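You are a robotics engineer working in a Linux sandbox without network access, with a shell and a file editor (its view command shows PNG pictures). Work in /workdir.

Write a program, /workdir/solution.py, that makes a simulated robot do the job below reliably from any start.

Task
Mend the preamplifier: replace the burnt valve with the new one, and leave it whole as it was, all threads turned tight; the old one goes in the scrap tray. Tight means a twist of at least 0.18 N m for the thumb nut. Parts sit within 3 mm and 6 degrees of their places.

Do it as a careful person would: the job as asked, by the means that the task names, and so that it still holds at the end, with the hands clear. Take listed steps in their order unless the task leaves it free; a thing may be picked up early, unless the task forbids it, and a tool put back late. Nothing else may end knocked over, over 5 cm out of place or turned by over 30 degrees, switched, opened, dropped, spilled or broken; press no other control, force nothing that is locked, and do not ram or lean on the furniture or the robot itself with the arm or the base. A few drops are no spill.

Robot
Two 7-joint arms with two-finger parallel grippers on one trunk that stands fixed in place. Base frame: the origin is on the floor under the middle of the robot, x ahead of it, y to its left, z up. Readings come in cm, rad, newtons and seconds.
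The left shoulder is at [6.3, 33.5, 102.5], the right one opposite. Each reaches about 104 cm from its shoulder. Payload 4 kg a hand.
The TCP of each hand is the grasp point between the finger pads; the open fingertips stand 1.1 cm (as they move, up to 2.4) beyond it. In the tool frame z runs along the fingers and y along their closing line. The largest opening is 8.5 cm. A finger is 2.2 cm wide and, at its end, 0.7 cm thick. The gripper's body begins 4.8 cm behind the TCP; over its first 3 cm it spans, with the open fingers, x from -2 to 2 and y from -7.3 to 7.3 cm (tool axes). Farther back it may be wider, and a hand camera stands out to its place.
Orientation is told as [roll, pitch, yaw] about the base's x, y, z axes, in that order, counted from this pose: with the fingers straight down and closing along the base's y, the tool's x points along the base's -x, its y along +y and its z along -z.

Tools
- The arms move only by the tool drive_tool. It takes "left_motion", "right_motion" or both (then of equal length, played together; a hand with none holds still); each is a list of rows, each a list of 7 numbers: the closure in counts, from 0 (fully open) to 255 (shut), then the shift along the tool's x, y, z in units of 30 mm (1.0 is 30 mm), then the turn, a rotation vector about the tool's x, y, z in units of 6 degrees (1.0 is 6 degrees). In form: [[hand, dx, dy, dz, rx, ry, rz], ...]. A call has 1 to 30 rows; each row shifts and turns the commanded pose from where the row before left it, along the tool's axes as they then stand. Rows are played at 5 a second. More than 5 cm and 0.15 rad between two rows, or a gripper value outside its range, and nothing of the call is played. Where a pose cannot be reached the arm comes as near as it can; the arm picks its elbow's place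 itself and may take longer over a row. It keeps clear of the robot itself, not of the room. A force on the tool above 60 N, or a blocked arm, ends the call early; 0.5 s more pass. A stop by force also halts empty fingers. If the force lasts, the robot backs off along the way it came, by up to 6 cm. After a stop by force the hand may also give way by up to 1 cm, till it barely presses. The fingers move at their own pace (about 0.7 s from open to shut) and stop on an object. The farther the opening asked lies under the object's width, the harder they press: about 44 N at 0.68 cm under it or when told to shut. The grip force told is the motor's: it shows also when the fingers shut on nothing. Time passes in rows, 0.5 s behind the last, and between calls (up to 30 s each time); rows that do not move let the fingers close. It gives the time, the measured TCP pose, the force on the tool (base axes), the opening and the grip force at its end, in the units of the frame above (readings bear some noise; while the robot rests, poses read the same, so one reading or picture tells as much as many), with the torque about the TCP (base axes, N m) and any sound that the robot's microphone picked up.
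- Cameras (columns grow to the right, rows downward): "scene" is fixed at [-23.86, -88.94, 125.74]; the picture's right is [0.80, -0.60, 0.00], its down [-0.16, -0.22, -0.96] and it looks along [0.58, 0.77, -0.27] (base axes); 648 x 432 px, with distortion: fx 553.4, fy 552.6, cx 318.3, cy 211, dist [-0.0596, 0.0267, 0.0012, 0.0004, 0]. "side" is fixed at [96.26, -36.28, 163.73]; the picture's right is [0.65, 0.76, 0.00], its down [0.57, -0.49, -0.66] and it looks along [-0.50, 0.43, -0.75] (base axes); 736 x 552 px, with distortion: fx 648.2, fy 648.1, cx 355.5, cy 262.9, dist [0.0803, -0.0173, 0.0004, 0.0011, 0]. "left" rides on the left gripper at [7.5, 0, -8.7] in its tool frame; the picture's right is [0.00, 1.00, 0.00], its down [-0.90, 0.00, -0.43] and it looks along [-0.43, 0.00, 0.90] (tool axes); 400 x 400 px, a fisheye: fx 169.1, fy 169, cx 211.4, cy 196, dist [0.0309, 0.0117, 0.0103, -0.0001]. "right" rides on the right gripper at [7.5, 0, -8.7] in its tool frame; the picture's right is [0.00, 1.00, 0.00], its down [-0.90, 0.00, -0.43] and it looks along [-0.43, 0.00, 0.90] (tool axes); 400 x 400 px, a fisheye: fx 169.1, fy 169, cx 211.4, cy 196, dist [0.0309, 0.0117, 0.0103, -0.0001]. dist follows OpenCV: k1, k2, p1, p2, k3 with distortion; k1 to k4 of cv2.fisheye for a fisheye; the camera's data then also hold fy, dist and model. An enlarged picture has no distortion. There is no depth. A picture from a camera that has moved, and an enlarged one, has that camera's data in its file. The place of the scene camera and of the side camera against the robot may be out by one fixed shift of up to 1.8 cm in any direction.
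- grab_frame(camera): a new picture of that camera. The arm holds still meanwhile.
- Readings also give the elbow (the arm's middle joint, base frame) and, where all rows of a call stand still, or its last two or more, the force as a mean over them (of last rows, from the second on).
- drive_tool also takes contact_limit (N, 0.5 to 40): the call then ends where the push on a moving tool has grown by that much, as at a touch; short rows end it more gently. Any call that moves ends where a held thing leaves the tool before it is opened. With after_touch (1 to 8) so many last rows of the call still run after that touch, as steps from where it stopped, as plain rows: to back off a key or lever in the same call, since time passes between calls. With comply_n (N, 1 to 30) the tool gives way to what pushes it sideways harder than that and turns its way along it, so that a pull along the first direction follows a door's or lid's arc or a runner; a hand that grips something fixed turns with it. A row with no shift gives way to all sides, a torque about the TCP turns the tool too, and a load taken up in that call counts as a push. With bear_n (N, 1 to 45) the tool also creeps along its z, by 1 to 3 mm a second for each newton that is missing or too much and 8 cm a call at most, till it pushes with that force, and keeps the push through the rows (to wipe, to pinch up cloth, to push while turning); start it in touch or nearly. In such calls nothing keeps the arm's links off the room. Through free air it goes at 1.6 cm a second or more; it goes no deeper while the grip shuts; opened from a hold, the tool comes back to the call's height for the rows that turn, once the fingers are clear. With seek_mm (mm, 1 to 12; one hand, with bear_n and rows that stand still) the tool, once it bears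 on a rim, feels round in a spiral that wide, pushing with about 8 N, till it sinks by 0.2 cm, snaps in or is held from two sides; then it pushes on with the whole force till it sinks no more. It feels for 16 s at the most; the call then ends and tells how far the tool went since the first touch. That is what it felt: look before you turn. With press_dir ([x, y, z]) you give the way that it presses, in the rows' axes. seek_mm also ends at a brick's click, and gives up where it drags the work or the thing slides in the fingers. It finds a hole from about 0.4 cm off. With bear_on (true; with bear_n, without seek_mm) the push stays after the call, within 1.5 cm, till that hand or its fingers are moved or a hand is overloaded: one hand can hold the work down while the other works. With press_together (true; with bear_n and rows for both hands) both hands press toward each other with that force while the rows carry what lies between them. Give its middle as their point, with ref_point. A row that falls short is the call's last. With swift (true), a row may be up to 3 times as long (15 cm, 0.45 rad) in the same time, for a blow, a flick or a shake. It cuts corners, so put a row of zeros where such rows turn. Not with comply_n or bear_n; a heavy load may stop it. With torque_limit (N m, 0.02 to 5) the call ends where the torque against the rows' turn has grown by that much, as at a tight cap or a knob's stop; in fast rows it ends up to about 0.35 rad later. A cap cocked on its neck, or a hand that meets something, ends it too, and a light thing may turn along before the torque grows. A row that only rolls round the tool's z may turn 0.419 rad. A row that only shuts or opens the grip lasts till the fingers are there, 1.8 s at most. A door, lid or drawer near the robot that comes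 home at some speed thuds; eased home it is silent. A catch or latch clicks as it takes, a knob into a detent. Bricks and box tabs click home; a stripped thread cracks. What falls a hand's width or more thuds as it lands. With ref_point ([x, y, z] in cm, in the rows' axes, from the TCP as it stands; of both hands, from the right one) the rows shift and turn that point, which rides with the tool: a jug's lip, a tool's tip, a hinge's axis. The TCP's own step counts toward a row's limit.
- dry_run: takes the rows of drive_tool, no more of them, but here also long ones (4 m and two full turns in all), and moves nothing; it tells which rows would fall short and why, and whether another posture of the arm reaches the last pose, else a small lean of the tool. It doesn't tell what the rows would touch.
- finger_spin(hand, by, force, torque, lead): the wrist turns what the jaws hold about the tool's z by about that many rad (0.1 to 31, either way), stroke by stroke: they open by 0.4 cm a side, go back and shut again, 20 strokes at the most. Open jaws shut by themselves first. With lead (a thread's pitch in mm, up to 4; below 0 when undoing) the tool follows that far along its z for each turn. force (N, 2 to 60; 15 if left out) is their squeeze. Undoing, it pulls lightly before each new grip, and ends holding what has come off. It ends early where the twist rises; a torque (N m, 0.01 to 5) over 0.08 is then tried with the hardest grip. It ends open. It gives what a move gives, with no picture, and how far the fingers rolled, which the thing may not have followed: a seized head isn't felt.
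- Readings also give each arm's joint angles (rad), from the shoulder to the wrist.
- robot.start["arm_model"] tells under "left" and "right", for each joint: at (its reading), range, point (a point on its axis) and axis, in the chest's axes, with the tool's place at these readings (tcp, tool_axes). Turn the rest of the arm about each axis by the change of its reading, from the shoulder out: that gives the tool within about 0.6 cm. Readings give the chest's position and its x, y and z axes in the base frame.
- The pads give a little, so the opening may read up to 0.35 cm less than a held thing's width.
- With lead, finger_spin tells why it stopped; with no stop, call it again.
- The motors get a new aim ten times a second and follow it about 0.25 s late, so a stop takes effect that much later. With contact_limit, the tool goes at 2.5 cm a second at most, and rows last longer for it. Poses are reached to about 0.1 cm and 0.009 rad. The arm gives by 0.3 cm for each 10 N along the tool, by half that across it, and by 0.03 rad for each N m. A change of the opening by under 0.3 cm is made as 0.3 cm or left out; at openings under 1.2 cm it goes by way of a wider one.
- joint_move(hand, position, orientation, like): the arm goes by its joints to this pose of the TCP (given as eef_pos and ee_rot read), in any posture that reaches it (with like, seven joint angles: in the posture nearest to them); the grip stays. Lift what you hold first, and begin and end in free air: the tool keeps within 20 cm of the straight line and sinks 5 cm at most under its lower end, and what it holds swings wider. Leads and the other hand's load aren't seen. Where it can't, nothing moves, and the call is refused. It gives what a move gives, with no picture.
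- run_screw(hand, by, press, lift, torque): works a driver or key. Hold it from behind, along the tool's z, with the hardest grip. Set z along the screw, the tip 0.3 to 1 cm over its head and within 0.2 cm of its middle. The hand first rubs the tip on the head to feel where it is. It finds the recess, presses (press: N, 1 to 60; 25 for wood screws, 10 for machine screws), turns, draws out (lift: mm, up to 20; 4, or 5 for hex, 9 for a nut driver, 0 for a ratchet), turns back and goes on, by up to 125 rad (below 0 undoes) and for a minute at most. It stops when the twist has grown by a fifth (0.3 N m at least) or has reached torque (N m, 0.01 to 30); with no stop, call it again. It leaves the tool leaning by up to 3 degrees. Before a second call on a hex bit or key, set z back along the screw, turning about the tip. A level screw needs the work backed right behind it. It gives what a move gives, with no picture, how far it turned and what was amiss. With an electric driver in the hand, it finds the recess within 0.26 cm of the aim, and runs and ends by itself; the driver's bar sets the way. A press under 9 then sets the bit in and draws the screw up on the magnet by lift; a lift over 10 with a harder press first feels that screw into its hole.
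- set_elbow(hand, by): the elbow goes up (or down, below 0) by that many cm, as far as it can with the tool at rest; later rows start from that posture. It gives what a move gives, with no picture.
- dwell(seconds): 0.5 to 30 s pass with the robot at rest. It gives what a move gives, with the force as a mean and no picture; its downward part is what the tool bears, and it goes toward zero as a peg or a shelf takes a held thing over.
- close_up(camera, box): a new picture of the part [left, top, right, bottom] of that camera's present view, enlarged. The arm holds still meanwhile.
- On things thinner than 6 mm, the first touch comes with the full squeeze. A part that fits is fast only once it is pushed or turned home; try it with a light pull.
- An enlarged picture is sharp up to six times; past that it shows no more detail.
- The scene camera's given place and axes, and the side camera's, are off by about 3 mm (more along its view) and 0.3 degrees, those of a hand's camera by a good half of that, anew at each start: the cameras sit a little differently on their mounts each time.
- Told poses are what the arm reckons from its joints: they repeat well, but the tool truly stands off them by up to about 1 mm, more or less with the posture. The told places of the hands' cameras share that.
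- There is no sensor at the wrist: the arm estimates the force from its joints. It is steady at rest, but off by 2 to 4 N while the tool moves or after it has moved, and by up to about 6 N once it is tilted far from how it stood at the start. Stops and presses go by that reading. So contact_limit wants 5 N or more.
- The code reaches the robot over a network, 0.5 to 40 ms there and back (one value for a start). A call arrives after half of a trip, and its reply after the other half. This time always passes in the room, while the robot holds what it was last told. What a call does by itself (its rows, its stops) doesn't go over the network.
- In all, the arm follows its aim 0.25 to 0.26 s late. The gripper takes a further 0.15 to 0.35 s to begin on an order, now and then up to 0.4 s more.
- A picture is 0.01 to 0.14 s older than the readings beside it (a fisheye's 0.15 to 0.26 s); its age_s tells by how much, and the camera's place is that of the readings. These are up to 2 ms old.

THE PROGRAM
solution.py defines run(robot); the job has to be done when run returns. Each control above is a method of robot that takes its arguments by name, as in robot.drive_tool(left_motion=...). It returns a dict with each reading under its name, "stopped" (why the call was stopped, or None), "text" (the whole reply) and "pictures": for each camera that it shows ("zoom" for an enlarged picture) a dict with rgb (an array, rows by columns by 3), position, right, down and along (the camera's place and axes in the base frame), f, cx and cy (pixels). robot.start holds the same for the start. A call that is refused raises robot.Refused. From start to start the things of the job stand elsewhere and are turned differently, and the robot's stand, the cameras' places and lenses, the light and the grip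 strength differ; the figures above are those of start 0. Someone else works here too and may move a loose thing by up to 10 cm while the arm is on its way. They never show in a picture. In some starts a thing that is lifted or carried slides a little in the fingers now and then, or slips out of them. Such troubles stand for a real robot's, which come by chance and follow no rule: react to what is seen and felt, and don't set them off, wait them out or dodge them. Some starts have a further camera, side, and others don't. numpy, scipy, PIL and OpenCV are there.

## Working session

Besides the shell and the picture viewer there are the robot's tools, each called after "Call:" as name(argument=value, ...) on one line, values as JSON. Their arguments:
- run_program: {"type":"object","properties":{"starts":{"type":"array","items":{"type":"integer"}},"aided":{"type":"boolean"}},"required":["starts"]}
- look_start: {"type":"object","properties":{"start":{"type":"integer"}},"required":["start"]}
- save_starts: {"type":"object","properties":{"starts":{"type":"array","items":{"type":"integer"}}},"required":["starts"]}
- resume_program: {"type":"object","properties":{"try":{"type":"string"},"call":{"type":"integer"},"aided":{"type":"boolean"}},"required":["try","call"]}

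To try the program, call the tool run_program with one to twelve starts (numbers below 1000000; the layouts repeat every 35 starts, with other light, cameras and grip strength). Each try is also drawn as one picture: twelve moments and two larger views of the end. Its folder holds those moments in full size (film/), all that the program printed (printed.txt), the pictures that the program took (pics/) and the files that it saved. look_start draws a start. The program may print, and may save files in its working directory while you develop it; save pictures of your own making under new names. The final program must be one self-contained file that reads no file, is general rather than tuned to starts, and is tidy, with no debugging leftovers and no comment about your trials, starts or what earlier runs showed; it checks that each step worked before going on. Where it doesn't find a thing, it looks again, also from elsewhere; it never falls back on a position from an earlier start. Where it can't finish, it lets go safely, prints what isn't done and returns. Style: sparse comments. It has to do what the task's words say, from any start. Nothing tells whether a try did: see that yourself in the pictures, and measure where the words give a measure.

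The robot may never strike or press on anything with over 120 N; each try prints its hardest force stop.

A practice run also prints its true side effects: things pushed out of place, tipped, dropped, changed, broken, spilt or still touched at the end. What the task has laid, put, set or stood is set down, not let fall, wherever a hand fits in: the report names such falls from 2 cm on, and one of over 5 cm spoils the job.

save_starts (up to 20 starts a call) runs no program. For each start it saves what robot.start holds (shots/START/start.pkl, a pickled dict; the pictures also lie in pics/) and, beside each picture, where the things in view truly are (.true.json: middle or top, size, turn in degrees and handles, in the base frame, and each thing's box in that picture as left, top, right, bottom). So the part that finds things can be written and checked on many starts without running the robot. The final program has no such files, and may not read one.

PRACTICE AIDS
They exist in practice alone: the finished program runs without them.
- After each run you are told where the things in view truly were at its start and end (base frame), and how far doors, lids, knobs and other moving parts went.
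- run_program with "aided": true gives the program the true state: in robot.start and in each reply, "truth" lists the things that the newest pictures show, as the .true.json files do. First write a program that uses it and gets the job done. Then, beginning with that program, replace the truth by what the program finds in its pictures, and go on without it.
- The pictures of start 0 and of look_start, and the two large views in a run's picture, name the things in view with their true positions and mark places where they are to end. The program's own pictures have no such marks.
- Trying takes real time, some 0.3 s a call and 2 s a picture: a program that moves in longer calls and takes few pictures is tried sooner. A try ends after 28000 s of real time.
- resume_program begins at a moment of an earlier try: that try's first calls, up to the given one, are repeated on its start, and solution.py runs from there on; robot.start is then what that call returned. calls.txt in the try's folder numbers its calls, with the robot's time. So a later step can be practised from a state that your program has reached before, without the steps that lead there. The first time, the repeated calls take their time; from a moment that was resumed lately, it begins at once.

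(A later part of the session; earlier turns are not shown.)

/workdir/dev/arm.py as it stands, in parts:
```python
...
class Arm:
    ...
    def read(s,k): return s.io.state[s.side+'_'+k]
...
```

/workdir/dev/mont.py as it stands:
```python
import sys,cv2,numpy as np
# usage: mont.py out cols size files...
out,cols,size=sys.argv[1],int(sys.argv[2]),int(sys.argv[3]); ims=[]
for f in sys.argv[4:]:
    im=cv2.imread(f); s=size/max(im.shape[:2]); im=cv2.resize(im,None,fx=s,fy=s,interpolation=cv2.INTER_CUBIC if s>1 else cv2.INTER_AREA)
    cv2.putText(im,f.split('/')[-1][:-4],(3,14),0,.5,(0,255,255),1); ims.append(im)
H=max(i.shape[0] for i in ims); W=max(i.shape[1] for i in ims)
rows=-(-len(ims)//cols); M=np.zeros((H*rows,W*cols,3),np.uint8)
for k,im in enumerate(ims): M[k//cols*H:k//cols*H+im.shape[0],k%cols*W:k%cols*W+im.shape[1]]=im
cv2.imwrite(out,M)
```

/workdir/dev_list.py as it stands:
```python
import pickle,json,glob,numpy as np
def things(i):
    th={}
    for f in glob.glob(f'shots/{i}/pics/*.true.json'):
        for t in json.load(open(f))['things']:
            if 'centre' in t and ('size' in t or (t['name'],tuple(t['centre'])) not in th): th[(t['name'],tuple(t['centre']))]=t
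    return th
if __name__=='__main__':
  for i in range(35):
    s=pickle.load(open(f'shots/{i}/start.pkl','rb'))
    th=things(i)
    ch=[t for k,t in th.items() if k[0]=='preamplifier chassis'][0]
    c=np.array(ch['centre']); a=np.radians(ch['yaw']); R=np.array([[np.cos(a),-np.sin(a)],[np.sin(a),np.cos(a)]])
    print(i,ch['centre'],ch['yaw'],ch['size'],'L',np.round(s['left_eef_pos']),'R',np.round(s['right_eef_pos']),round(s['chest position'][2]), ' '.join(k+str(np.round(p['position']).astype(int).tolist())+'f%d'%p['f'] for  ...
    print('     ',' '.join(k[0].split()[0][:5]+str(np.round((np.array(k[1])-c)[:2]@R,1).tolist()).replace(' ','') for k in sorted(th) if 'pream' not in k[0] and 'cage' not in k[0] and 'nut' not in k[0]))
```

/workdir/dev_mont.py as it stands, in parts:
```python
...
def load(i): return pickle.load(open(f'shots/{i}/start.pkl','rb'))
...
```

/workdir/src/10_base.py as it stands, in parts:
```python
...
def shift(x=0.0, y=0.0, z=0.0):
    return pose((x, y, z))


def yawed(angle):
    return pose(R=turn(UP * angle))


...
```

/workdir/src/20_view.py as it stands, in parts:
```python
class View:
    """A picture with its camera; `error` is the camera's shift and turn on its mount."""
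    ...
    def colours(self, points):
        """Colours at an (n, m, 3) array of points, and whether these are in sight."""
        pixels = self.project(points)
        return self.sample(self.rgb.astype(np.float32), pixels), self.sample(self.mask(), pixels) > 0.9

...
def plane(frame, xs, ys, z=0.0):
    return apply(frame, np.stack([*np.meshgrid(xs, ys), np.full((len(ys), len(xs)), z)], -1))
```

View /workdir/v/m.png

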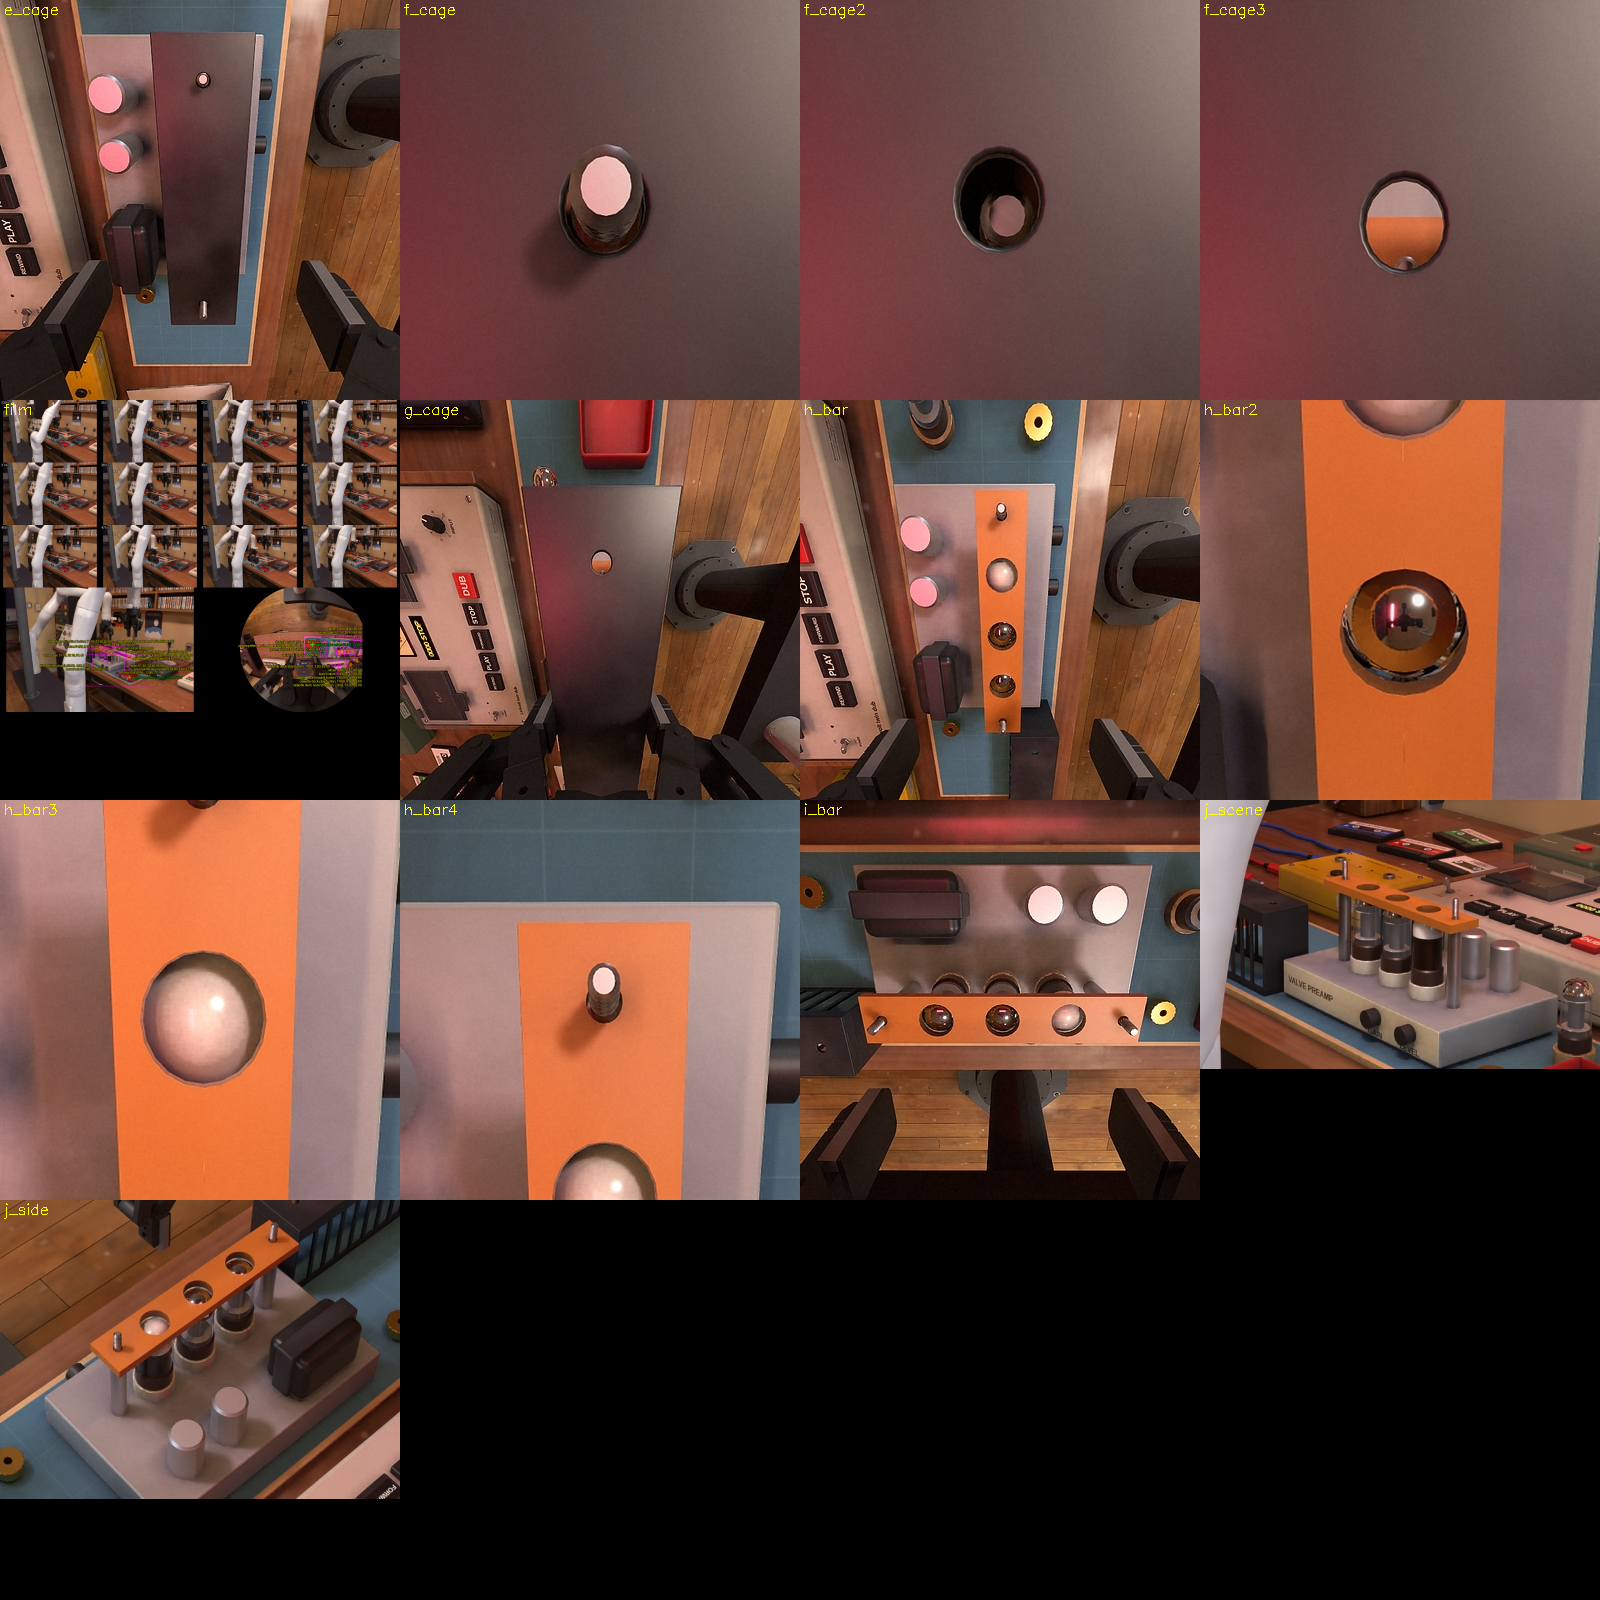

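View /workdir/v/m2.png

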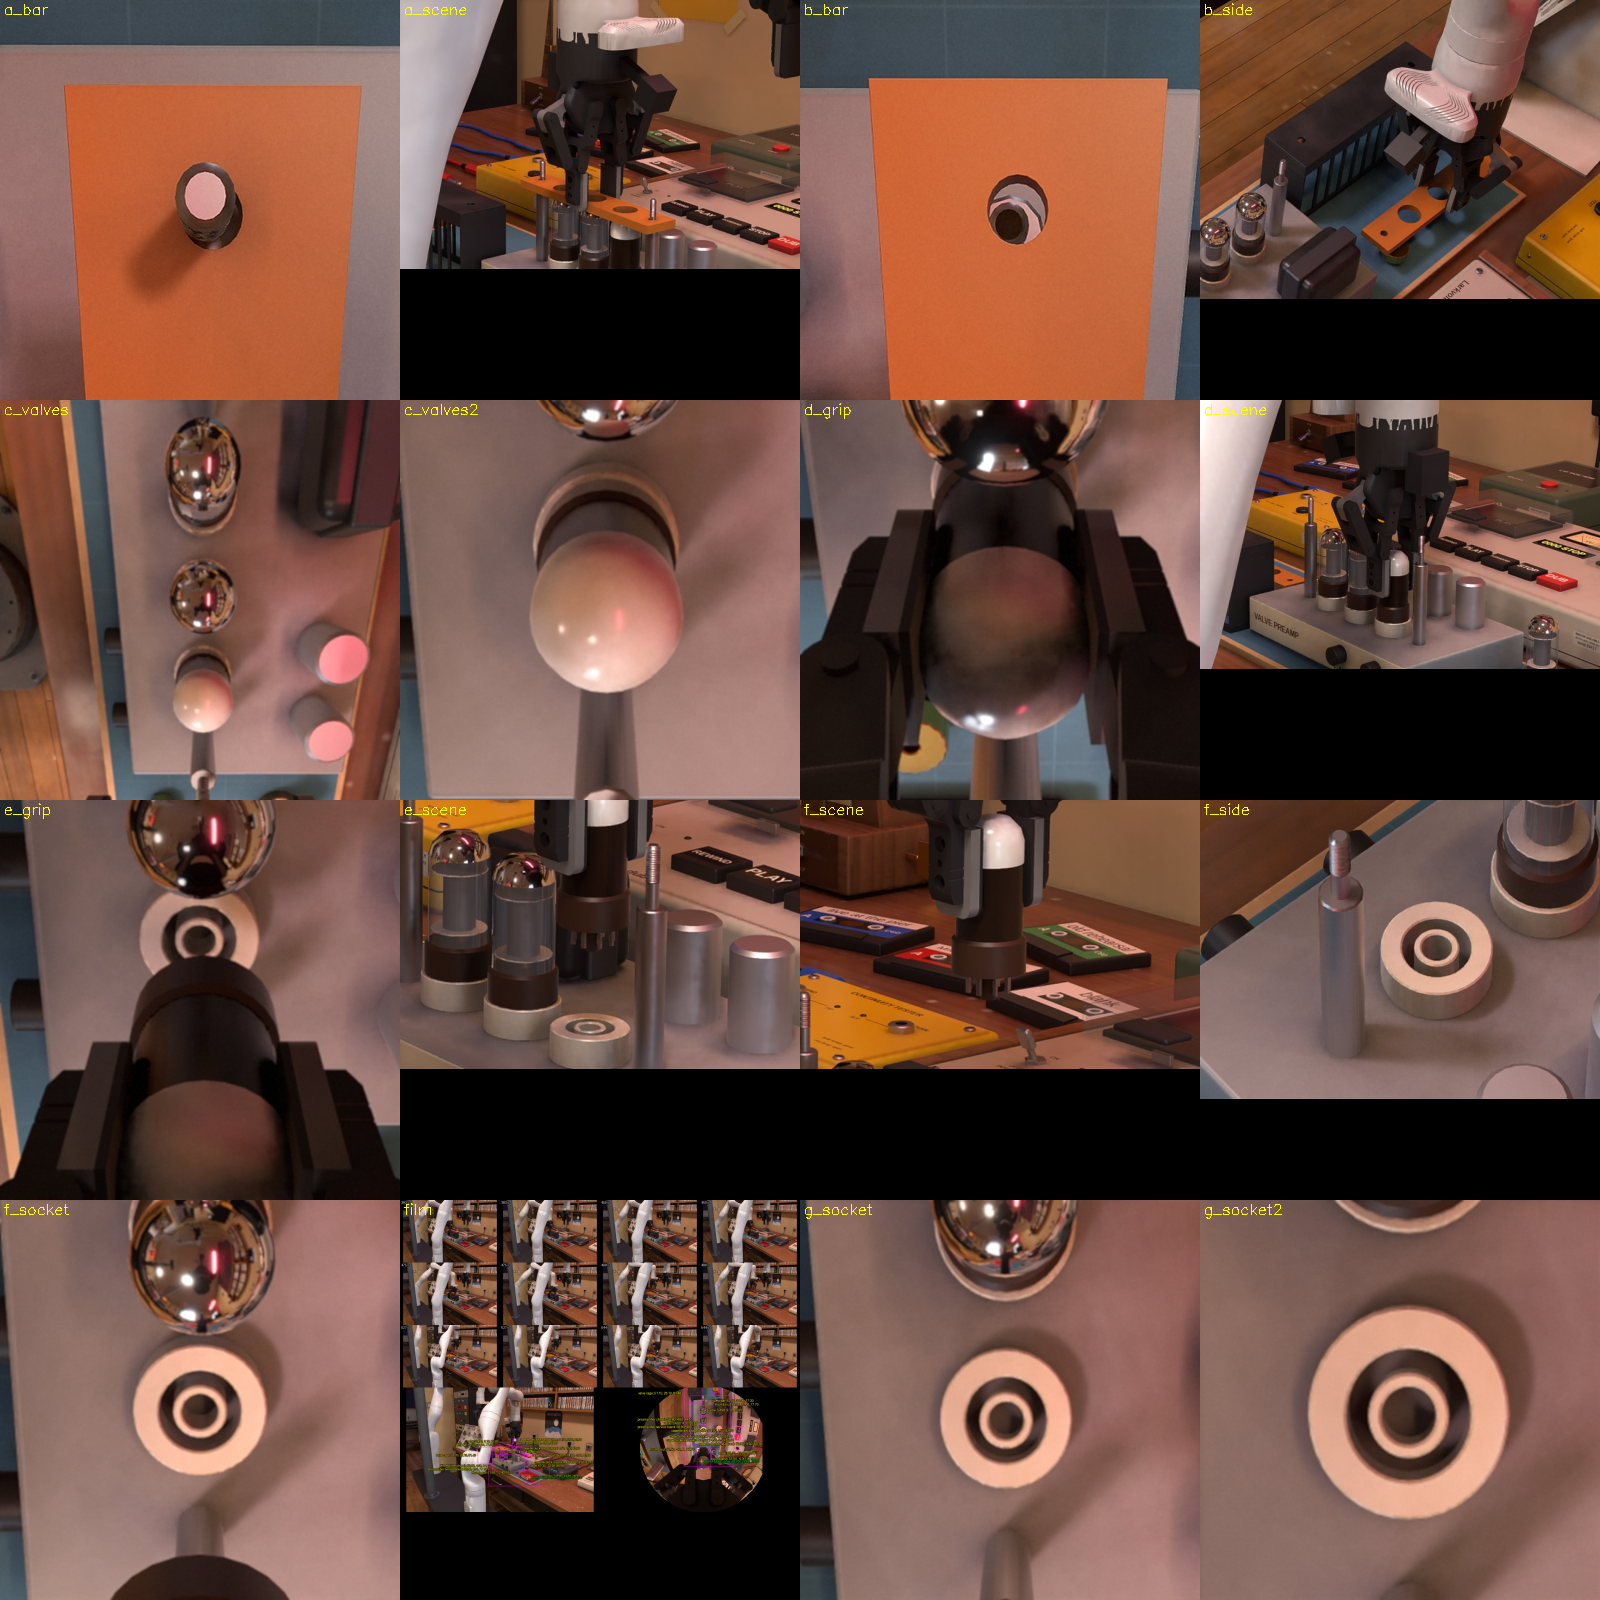

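```bash
cd /workdir; python dev/mont.py v/m.png 5 320 runs/005_start0/nut*.png runs/007_start0/[a-d]_*.png runs/012_start0/[a-f]_*.png start0/pics/000_left.png start0/pics/000_right.png; cat dev/t3.py; cat dev/t2.py; cat runs/017_start0/calls.txt | head -20
```

```text
import pickle,sys
exec(open('src/10_base.py').read()+open('src/20_view.py').read())
sys.path.insert(0,'.'); from dev_list import things
rows=[]
for i in [int(a) for a in sys.argv[1:]]:
    s=pickle.load(open(f'shots/{i}/start.pkl','rb')); ch=[t for k,t in things(i).items() if k[0]=='preamplifier chassis'][0]
    B=shift(*ch['centre'][:2],76.9)@yawed(np.radians(ch['yaw'])); r=[]
    for c in('left','right','scene'):
        col,ok=View(s['pictures'][c]).colours(plane(B,np.arange(-45,45,.3),np.arange(16,-16,-.3)))
        r+=[col,np.dstack([redness(col),blueness(col)*.6,blueness(col)])*255]
    rows.append(np.hstack(r).astype(np.uint8)); cv2.putText(rows[-1],str(i),(2,14),0,.5,(255,255,0),1)
cv2.imwrite('v/m.png',np.vstack(rows)[...,::-1])
import sys; sys.path.insert(0,'.')
from dev_list import things
import numpy as np
for i in list(range(35))+[35,53,49,88,1003,2013,500018]:
    th=things(i); ch=[t for k,t in th.items() if k[0]=='preamplifier chassis'][0]
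    c=np.array(ch['centre']); a=np.radians(ch['yaw']); R=np.array([[np.cos(a),-np.sin(a)],[np.sin(a),np.cos(a)]])
    out=''
    for n,(u,v,z) in dict(nutL=(-8.2,-1.9,96),nutR=(8.2,-1.9,96),cageUp=(0,-1.9,100.5),park=(-23,-5,100.5),parkB=(-23,5,95),sock=(4.5,-1.9,99),new=(17.5,4.5,83.2),newUp=(17.5,4.5,90),tray=(27,-3.5,90)).items():
        p=np.r_[c[:2]+R@[u,v],z+30.95]
        out+=' %s %.0f/%.0f'%(n,*[np.linalg.norm(p-[6.3,s*33.5,102.5]) for s in(1,-1)])
    print(i,i%35,c[:2],ch['yaw'],out)
1 3.0 s drive_tool
2 5.3 s drive_tool
3 5.3 s close_up
4 5.4 s close_up
5 7.0 s drive_tool
6 7.0 s close_up
7 8.4 s drive_tool
8 8.4 s close_up
9 46.4 s finger_spin
10 46.4 s close_up
11 84.8 s finger_spin
12 84.9 s close_up
13 122.5 s finger_spin
14 122.5 s close_up
15 192.8 s finger_spin
16 192.9 s close_up
17 228.5 s finger_spin
18 228.5 s close_up
19 229.7 s drive_tool
20 229.7 s close_up
```

View /workdir/v/m.png

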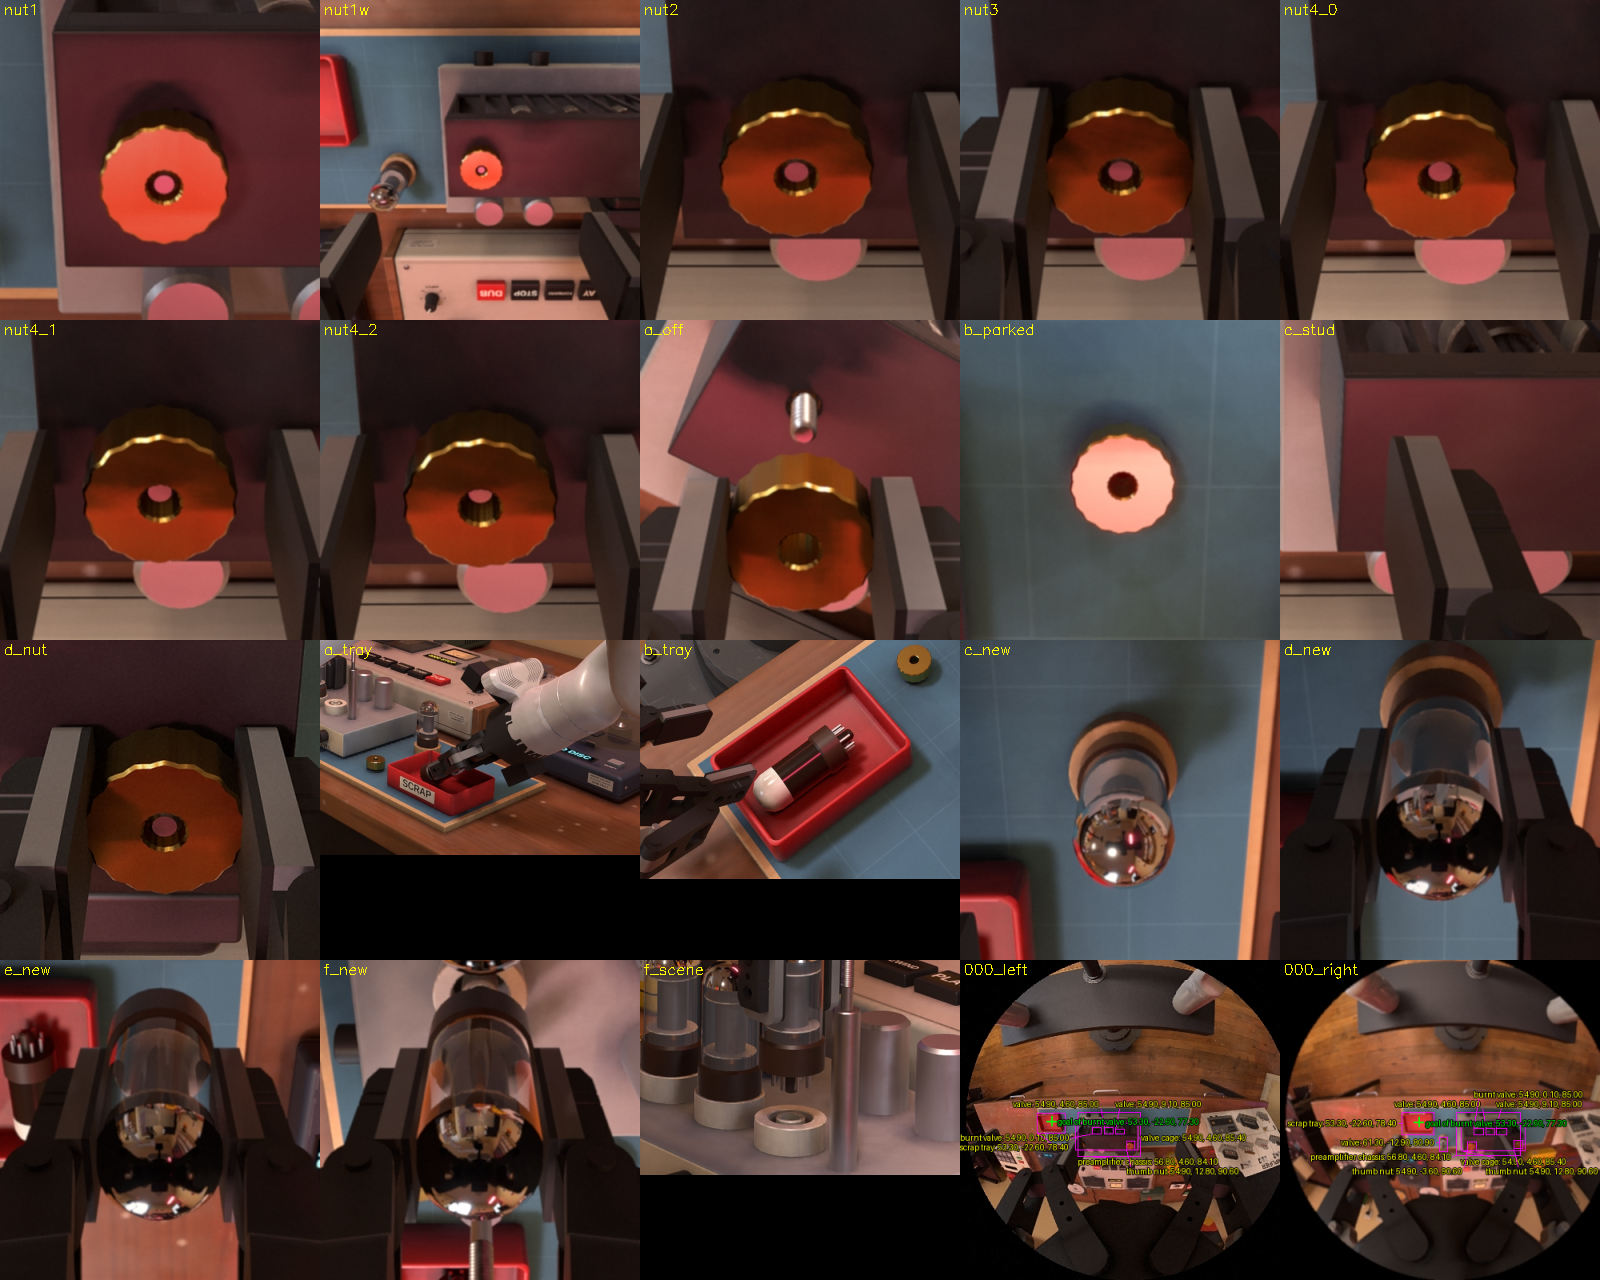

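```bash
cd /workdir; df -h . | tail -1; du -sh runs shots; python - <<'E'
import pickle,json
s=pickle.load(open('shots/0/start.pkl','rb'))
print(s.keys())
print(s['arm_model']['left']['range'], s['arm_model']['left']['at'], s['arm_model']['left']['axis'])
print({k:v for k,v in s['pictures']['left'].items() if k!='rgb'})
z=pickle.load(open('runs/009_start0/e_cage.pkl','rb'))
print({k:v for k,v in z.items() if k not in('rgb','truth')})
for t in z['truth']: print(t)
E
ls runs/012_start0 runs/012_start0/pics | head -50; ls runs/00[57]_start0/*.pkl
```

```text
/dev/vda        252G  1.7G   80G   3% /
124M	runs
185M	shots
dict_keys(['stopped', 'text', 'time_s', 'left_eef_pos', 'left_ee_rot', 'left_force', 'left_ft_torque', 'left_gripper_width', 'left_grip_force', 'left_joint angles', 'left_elbow', 'right_eef_pos', 'right_ee_rot', 'right_force', 'right_ft_torque', 'right_gripper_width', 'right_grip_force', 'right_joint angles', 'right_elbow', 'chest position', 'chest axes', 'pictures', 'arm_model'])
[[-3.05433, 3.05433], [-2.19911, 2.19911], [-3.05433, 3.05433], [0.03491, 2.53073], [-3.05433, 3.05433], [-2.04204, 2.04204], [-3.05433, 3.05433]] [0.51574, 0.11188, -0.09948, 1.32575, 0.01134, 1.70431, 2.52933] [[0.0, 0.0, -1.0], [0.4932, 0.8699, 0.0], [0.0972, -0.0551, 0.9937], [0.5766, 0.8169, -0.0111], [0.8106, -0.5703, 0.1333], [0.5754, 0.8179, 0.0001], [0.0002, 0.0, -1.0]]
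{'position': array([ 27.92,  12.73, 126.31]), 'right': array([0.001 , 1.    , 0.0015]), 'down': array([ 0.9025, -0.0015,  0.4306]), 'along': array([ 4.306e-01,  9.000e-04, -9.026e-01]), 'f': 169.1, 'cx': 211.4, 'cy': 196.0, 'fy': 169.0, 'dist': array([ 0.0309,  0.0117,  0.0103, -0.0001]), 'model': 'fisheye', 'age_s': 0.201}
{'position': array([ 54.99,  -2.86, 106.81]), 'right': array([-1.0e+00, -7.0e-04,  5.4e-03]), 'down': array([0.0016, 0.9033, 0.4289]), 'along': array([-0.0051,  0.4289, -0.9033]), 'f': 261.8, 'cx': 203.3, 'cy': 219.6, 'age_s': 0.18, 'tool': (array([54.9 ,  4.57, 98.01]), array([[ 2.03672287e-04, -9.99987482e-01, -4.99936805e-03],
       [-9.99995479e-01, -1.88670743e-04, -3.00097630e-03],
       [ 2.99999550e-03,  4.99995667e-03, -9.99983000e-01]]))}
{'name': 'preamplifier chassis', 'centre': [56.8, 4.6, 84.1], 'size': [24.0, 16.2, 14.4], 'yaw': -90.0, 'tilt': 0, 'foot_top_z': [76.9, 91.3]}
{'name': 'clamp bar', 'centre': [54.9, 4.6, 89.0], 'size': [19.0, 3.4, 0.8], 'yaw': -90.0, 'tilt': 0, 'foot_top_z': [88.6, 89.4]}
{'name': 'valve cage', 'centre': [54.9, 4.6, 85.4], 'size': [21.0, 5.6, 9.0], 'yaw': -90.0, 'tilt': 0, 'foot_top_z': [80.9, 89.8]}
{'name': 'valve', 'centre': [54.9, 9.1, 85.0], 'size': [3.1, 3.1, 7.8], 'yaw': -90.0, 'tilt': 0, 'foot_top_z': [81.1, 88.9]}
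{'name': 'valve', 'centre': [54.9, 4.6, 85.0], 'size': [3.1, 3.1, 7.8], 'yaw': -90.0, 'tilt': 0, 'foot_top_z': [81.1, 88.9]}
{'name': 'valve', 'centre': [61.3, -12.9, 80.9], 'size': [3.1, 3.1, 7.8], 'yaw': -90.0, 'tilt': 0, 'foot_top_z': [77.0, 84.8]}
{'name': 'thumb nut', 'centre': [62.9, 22.0, 77.7], 'size': [2.6, 2.6, 1.6], 'yaw': 85.0, 'tilt': 0, 'foot_top_z': [76.9, 78.5]}
{'name': 'thumb nut', 'centre': [51.5, -12.4, 77.7], 'size': [2.6, 2.6, 1.6], 'yaw': -95.0, 'tilt': 0, 'foot_top_z': [76.9, 78.5]}
{'name': 'burnt valve', 'centre': [54.9, 0.1, 85.0], 'size': [3.1, 3.1, 7.8], 'yaw': -90.0, 'tilt': 0, 'foot_top_z': [81.1, 88.9]}
{'name': 'scrap tray', 'top': [53.3, -22.6, 77.3], 'size': [10.9, 7.9], 'yaw': -90.0}
{'name': 'preamplifier service board', 'centre': [56.8, 4.6, 77.1], 'size': [68.0, 20.0, 2.3], 'yaw': -90.0, 'tilt': 0, 'foot_top_z': [76.0, 78.3]}
{'name': 'cassette deck forward button', 'centre': [74.5, 5.5, 82.6], 'handles': [[74.5, 5.5, 83.0]], 'moves': 'slides', 'axis': [0.0, 0.0, -1.0], 'now': -0.0, 'shut_open': [0.0, 0.2]}
{'name': 'cassette deck stop button', 'centre': [74.5, 1.5, 82.6], 'handles': [[74.5, 1.5, 83.0]], 'moves': 'slides', 'axis': [0.0, 0.0, -1.0], 'now': -0.0, 'shut_open': [0.0, 0.2]}
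{'name': 'cassette deck play button', 'centre': [74.5, 9.5, 82.6], 'handles': [[74.5, 9.5, 83.0]], 'moves': 'slides', 'axis': [0.0, 0.0, -1.0], 'now': -0.0, 'shut_open': [0.0, 0.2]}
{'name': 'cassette deck dub button', 'centre': [74.5, -2.5, 82.6], 'handles': [[74.5, -2.5, 83.0]], 'moves': 'slides', 'axis': [0.0, 0.0, -1.0], 'now': -0.0, 'shut_open': [0.0, 0.2]}
{'name': 'cassette deck rewind button', 'centre': [74.5, 13.5, 82.6], 'handles': [[74.5, 13.5, 83.0]], 'moves': 'slides', 'axis': [0.0, 0.0, -1.0], 'now': -0.0, 'shut_open': [0.0, 0.2]}
runs/012_start0:
a_tray.pkl
a_tray.png
b_tray.pkl
b_tray.png
c_new.pkl
c_new.png
calls.txt
d_new.pkl
d_new.png
e_new.pkl
e_new.png
f_new.pkl
f_new.png
f_scene.pkl
f_scene.png
film
film.png
pics
printed.txt
solution.py

runs/012_start0/pics:
144_zoom.json
144_zoom.png
149_scene.json
149_scene.png
150_side.json
150_side.png
151_zoom.json
151_zoom.png
155_zoom.json
155_zoom.png
157_zoom.json
157_zoom.png
160_zoom.json
160_zoom.png
165_zoom.json
165_zoom.png
168_zoom.json
168_zoom.png
169_zoom.json
169_zoom.png
runs/005_start0/nut1.pkl
runs/005_start0/nut1w.pkl
runs/005_start0/nut2.pkl
runs/005_start0/nut3.pkl
runs/005_start0/nut4_0.pkl
runs/005_start0/nut4_1.pkl
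runs/005_start0/nut4_2.pkl
runs/007_start0/a_off.pkl
runs/007_start0/b_parked.pkl
runs/007_start0/c_stud.pkl
runs/007_start0/d_nut.pkl
```

```bash
cd /workdir; cat > dev/rect.py <<'E'
# rect.py out-size-cm z cx cy files... : top view at height z with 0.5 cm ticks
import pickle,sys
exec(open('src/10_base.py').read()+open('src/20_view.py').read())
ims=[]
for spec in sys.argv[1:]:
    f,cx,cy,z,half=spec.split(','); cx,cy,z,half=map(float,(cx,cy,z,half))
    v=View(pickle.load(open(f,'rb')))
    g=np.linspace(-half,half,501)
    col,_=v.colours(plane(shift(cx,cy,z)@yawed(-np.pi/2),g,g[::-1]))
    im=col.astype(np.uint8)[...,::-1].copy()
    st=.5 if half<4 else 1
    for t in np.arange(-20,20,st):
        k=int(round(250+t/half*250))
        for u in np.arange(-20,20,st):
            l=int(round(250+u/half*250))
            if 0<=k<501 and 0<=l<501: cv2.circle(im,(k,l),2 if t==0 or u==0 else 1,(0,255,0),-1)
    cv2.putText(im,f.split('/')[-1][:-4]+' z%g'%z,(3,14),0,.5,(0,255,255),1); ims.append(im)
while len(ims)%3: ims.append(ims[0]*0)
cv2.imwrite('v/m.png',np.vstack([np.hstack(ims[i:i+3]) for i in range(0,len(ims),3)]))
E
R=runs/009_start0; S=runs/010_start0
python dev/rect.py $R/i_bar.pkl,56.8,4.6,80.9,14 $R/i_bar.pkl,56.8,4.6,85.9,14 $R/h_bar.pkl,56.8,4.6,85.9,14 $S/g_socket2.pkl,54.9,0.1,82.2,2.5 runs/007_start0/b_parked.pkl,62.9,22,78.5,2.5 $R/h_bar4.pkl,54.9,-3.6,91.3,2.5
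```

```text
(no output)
```

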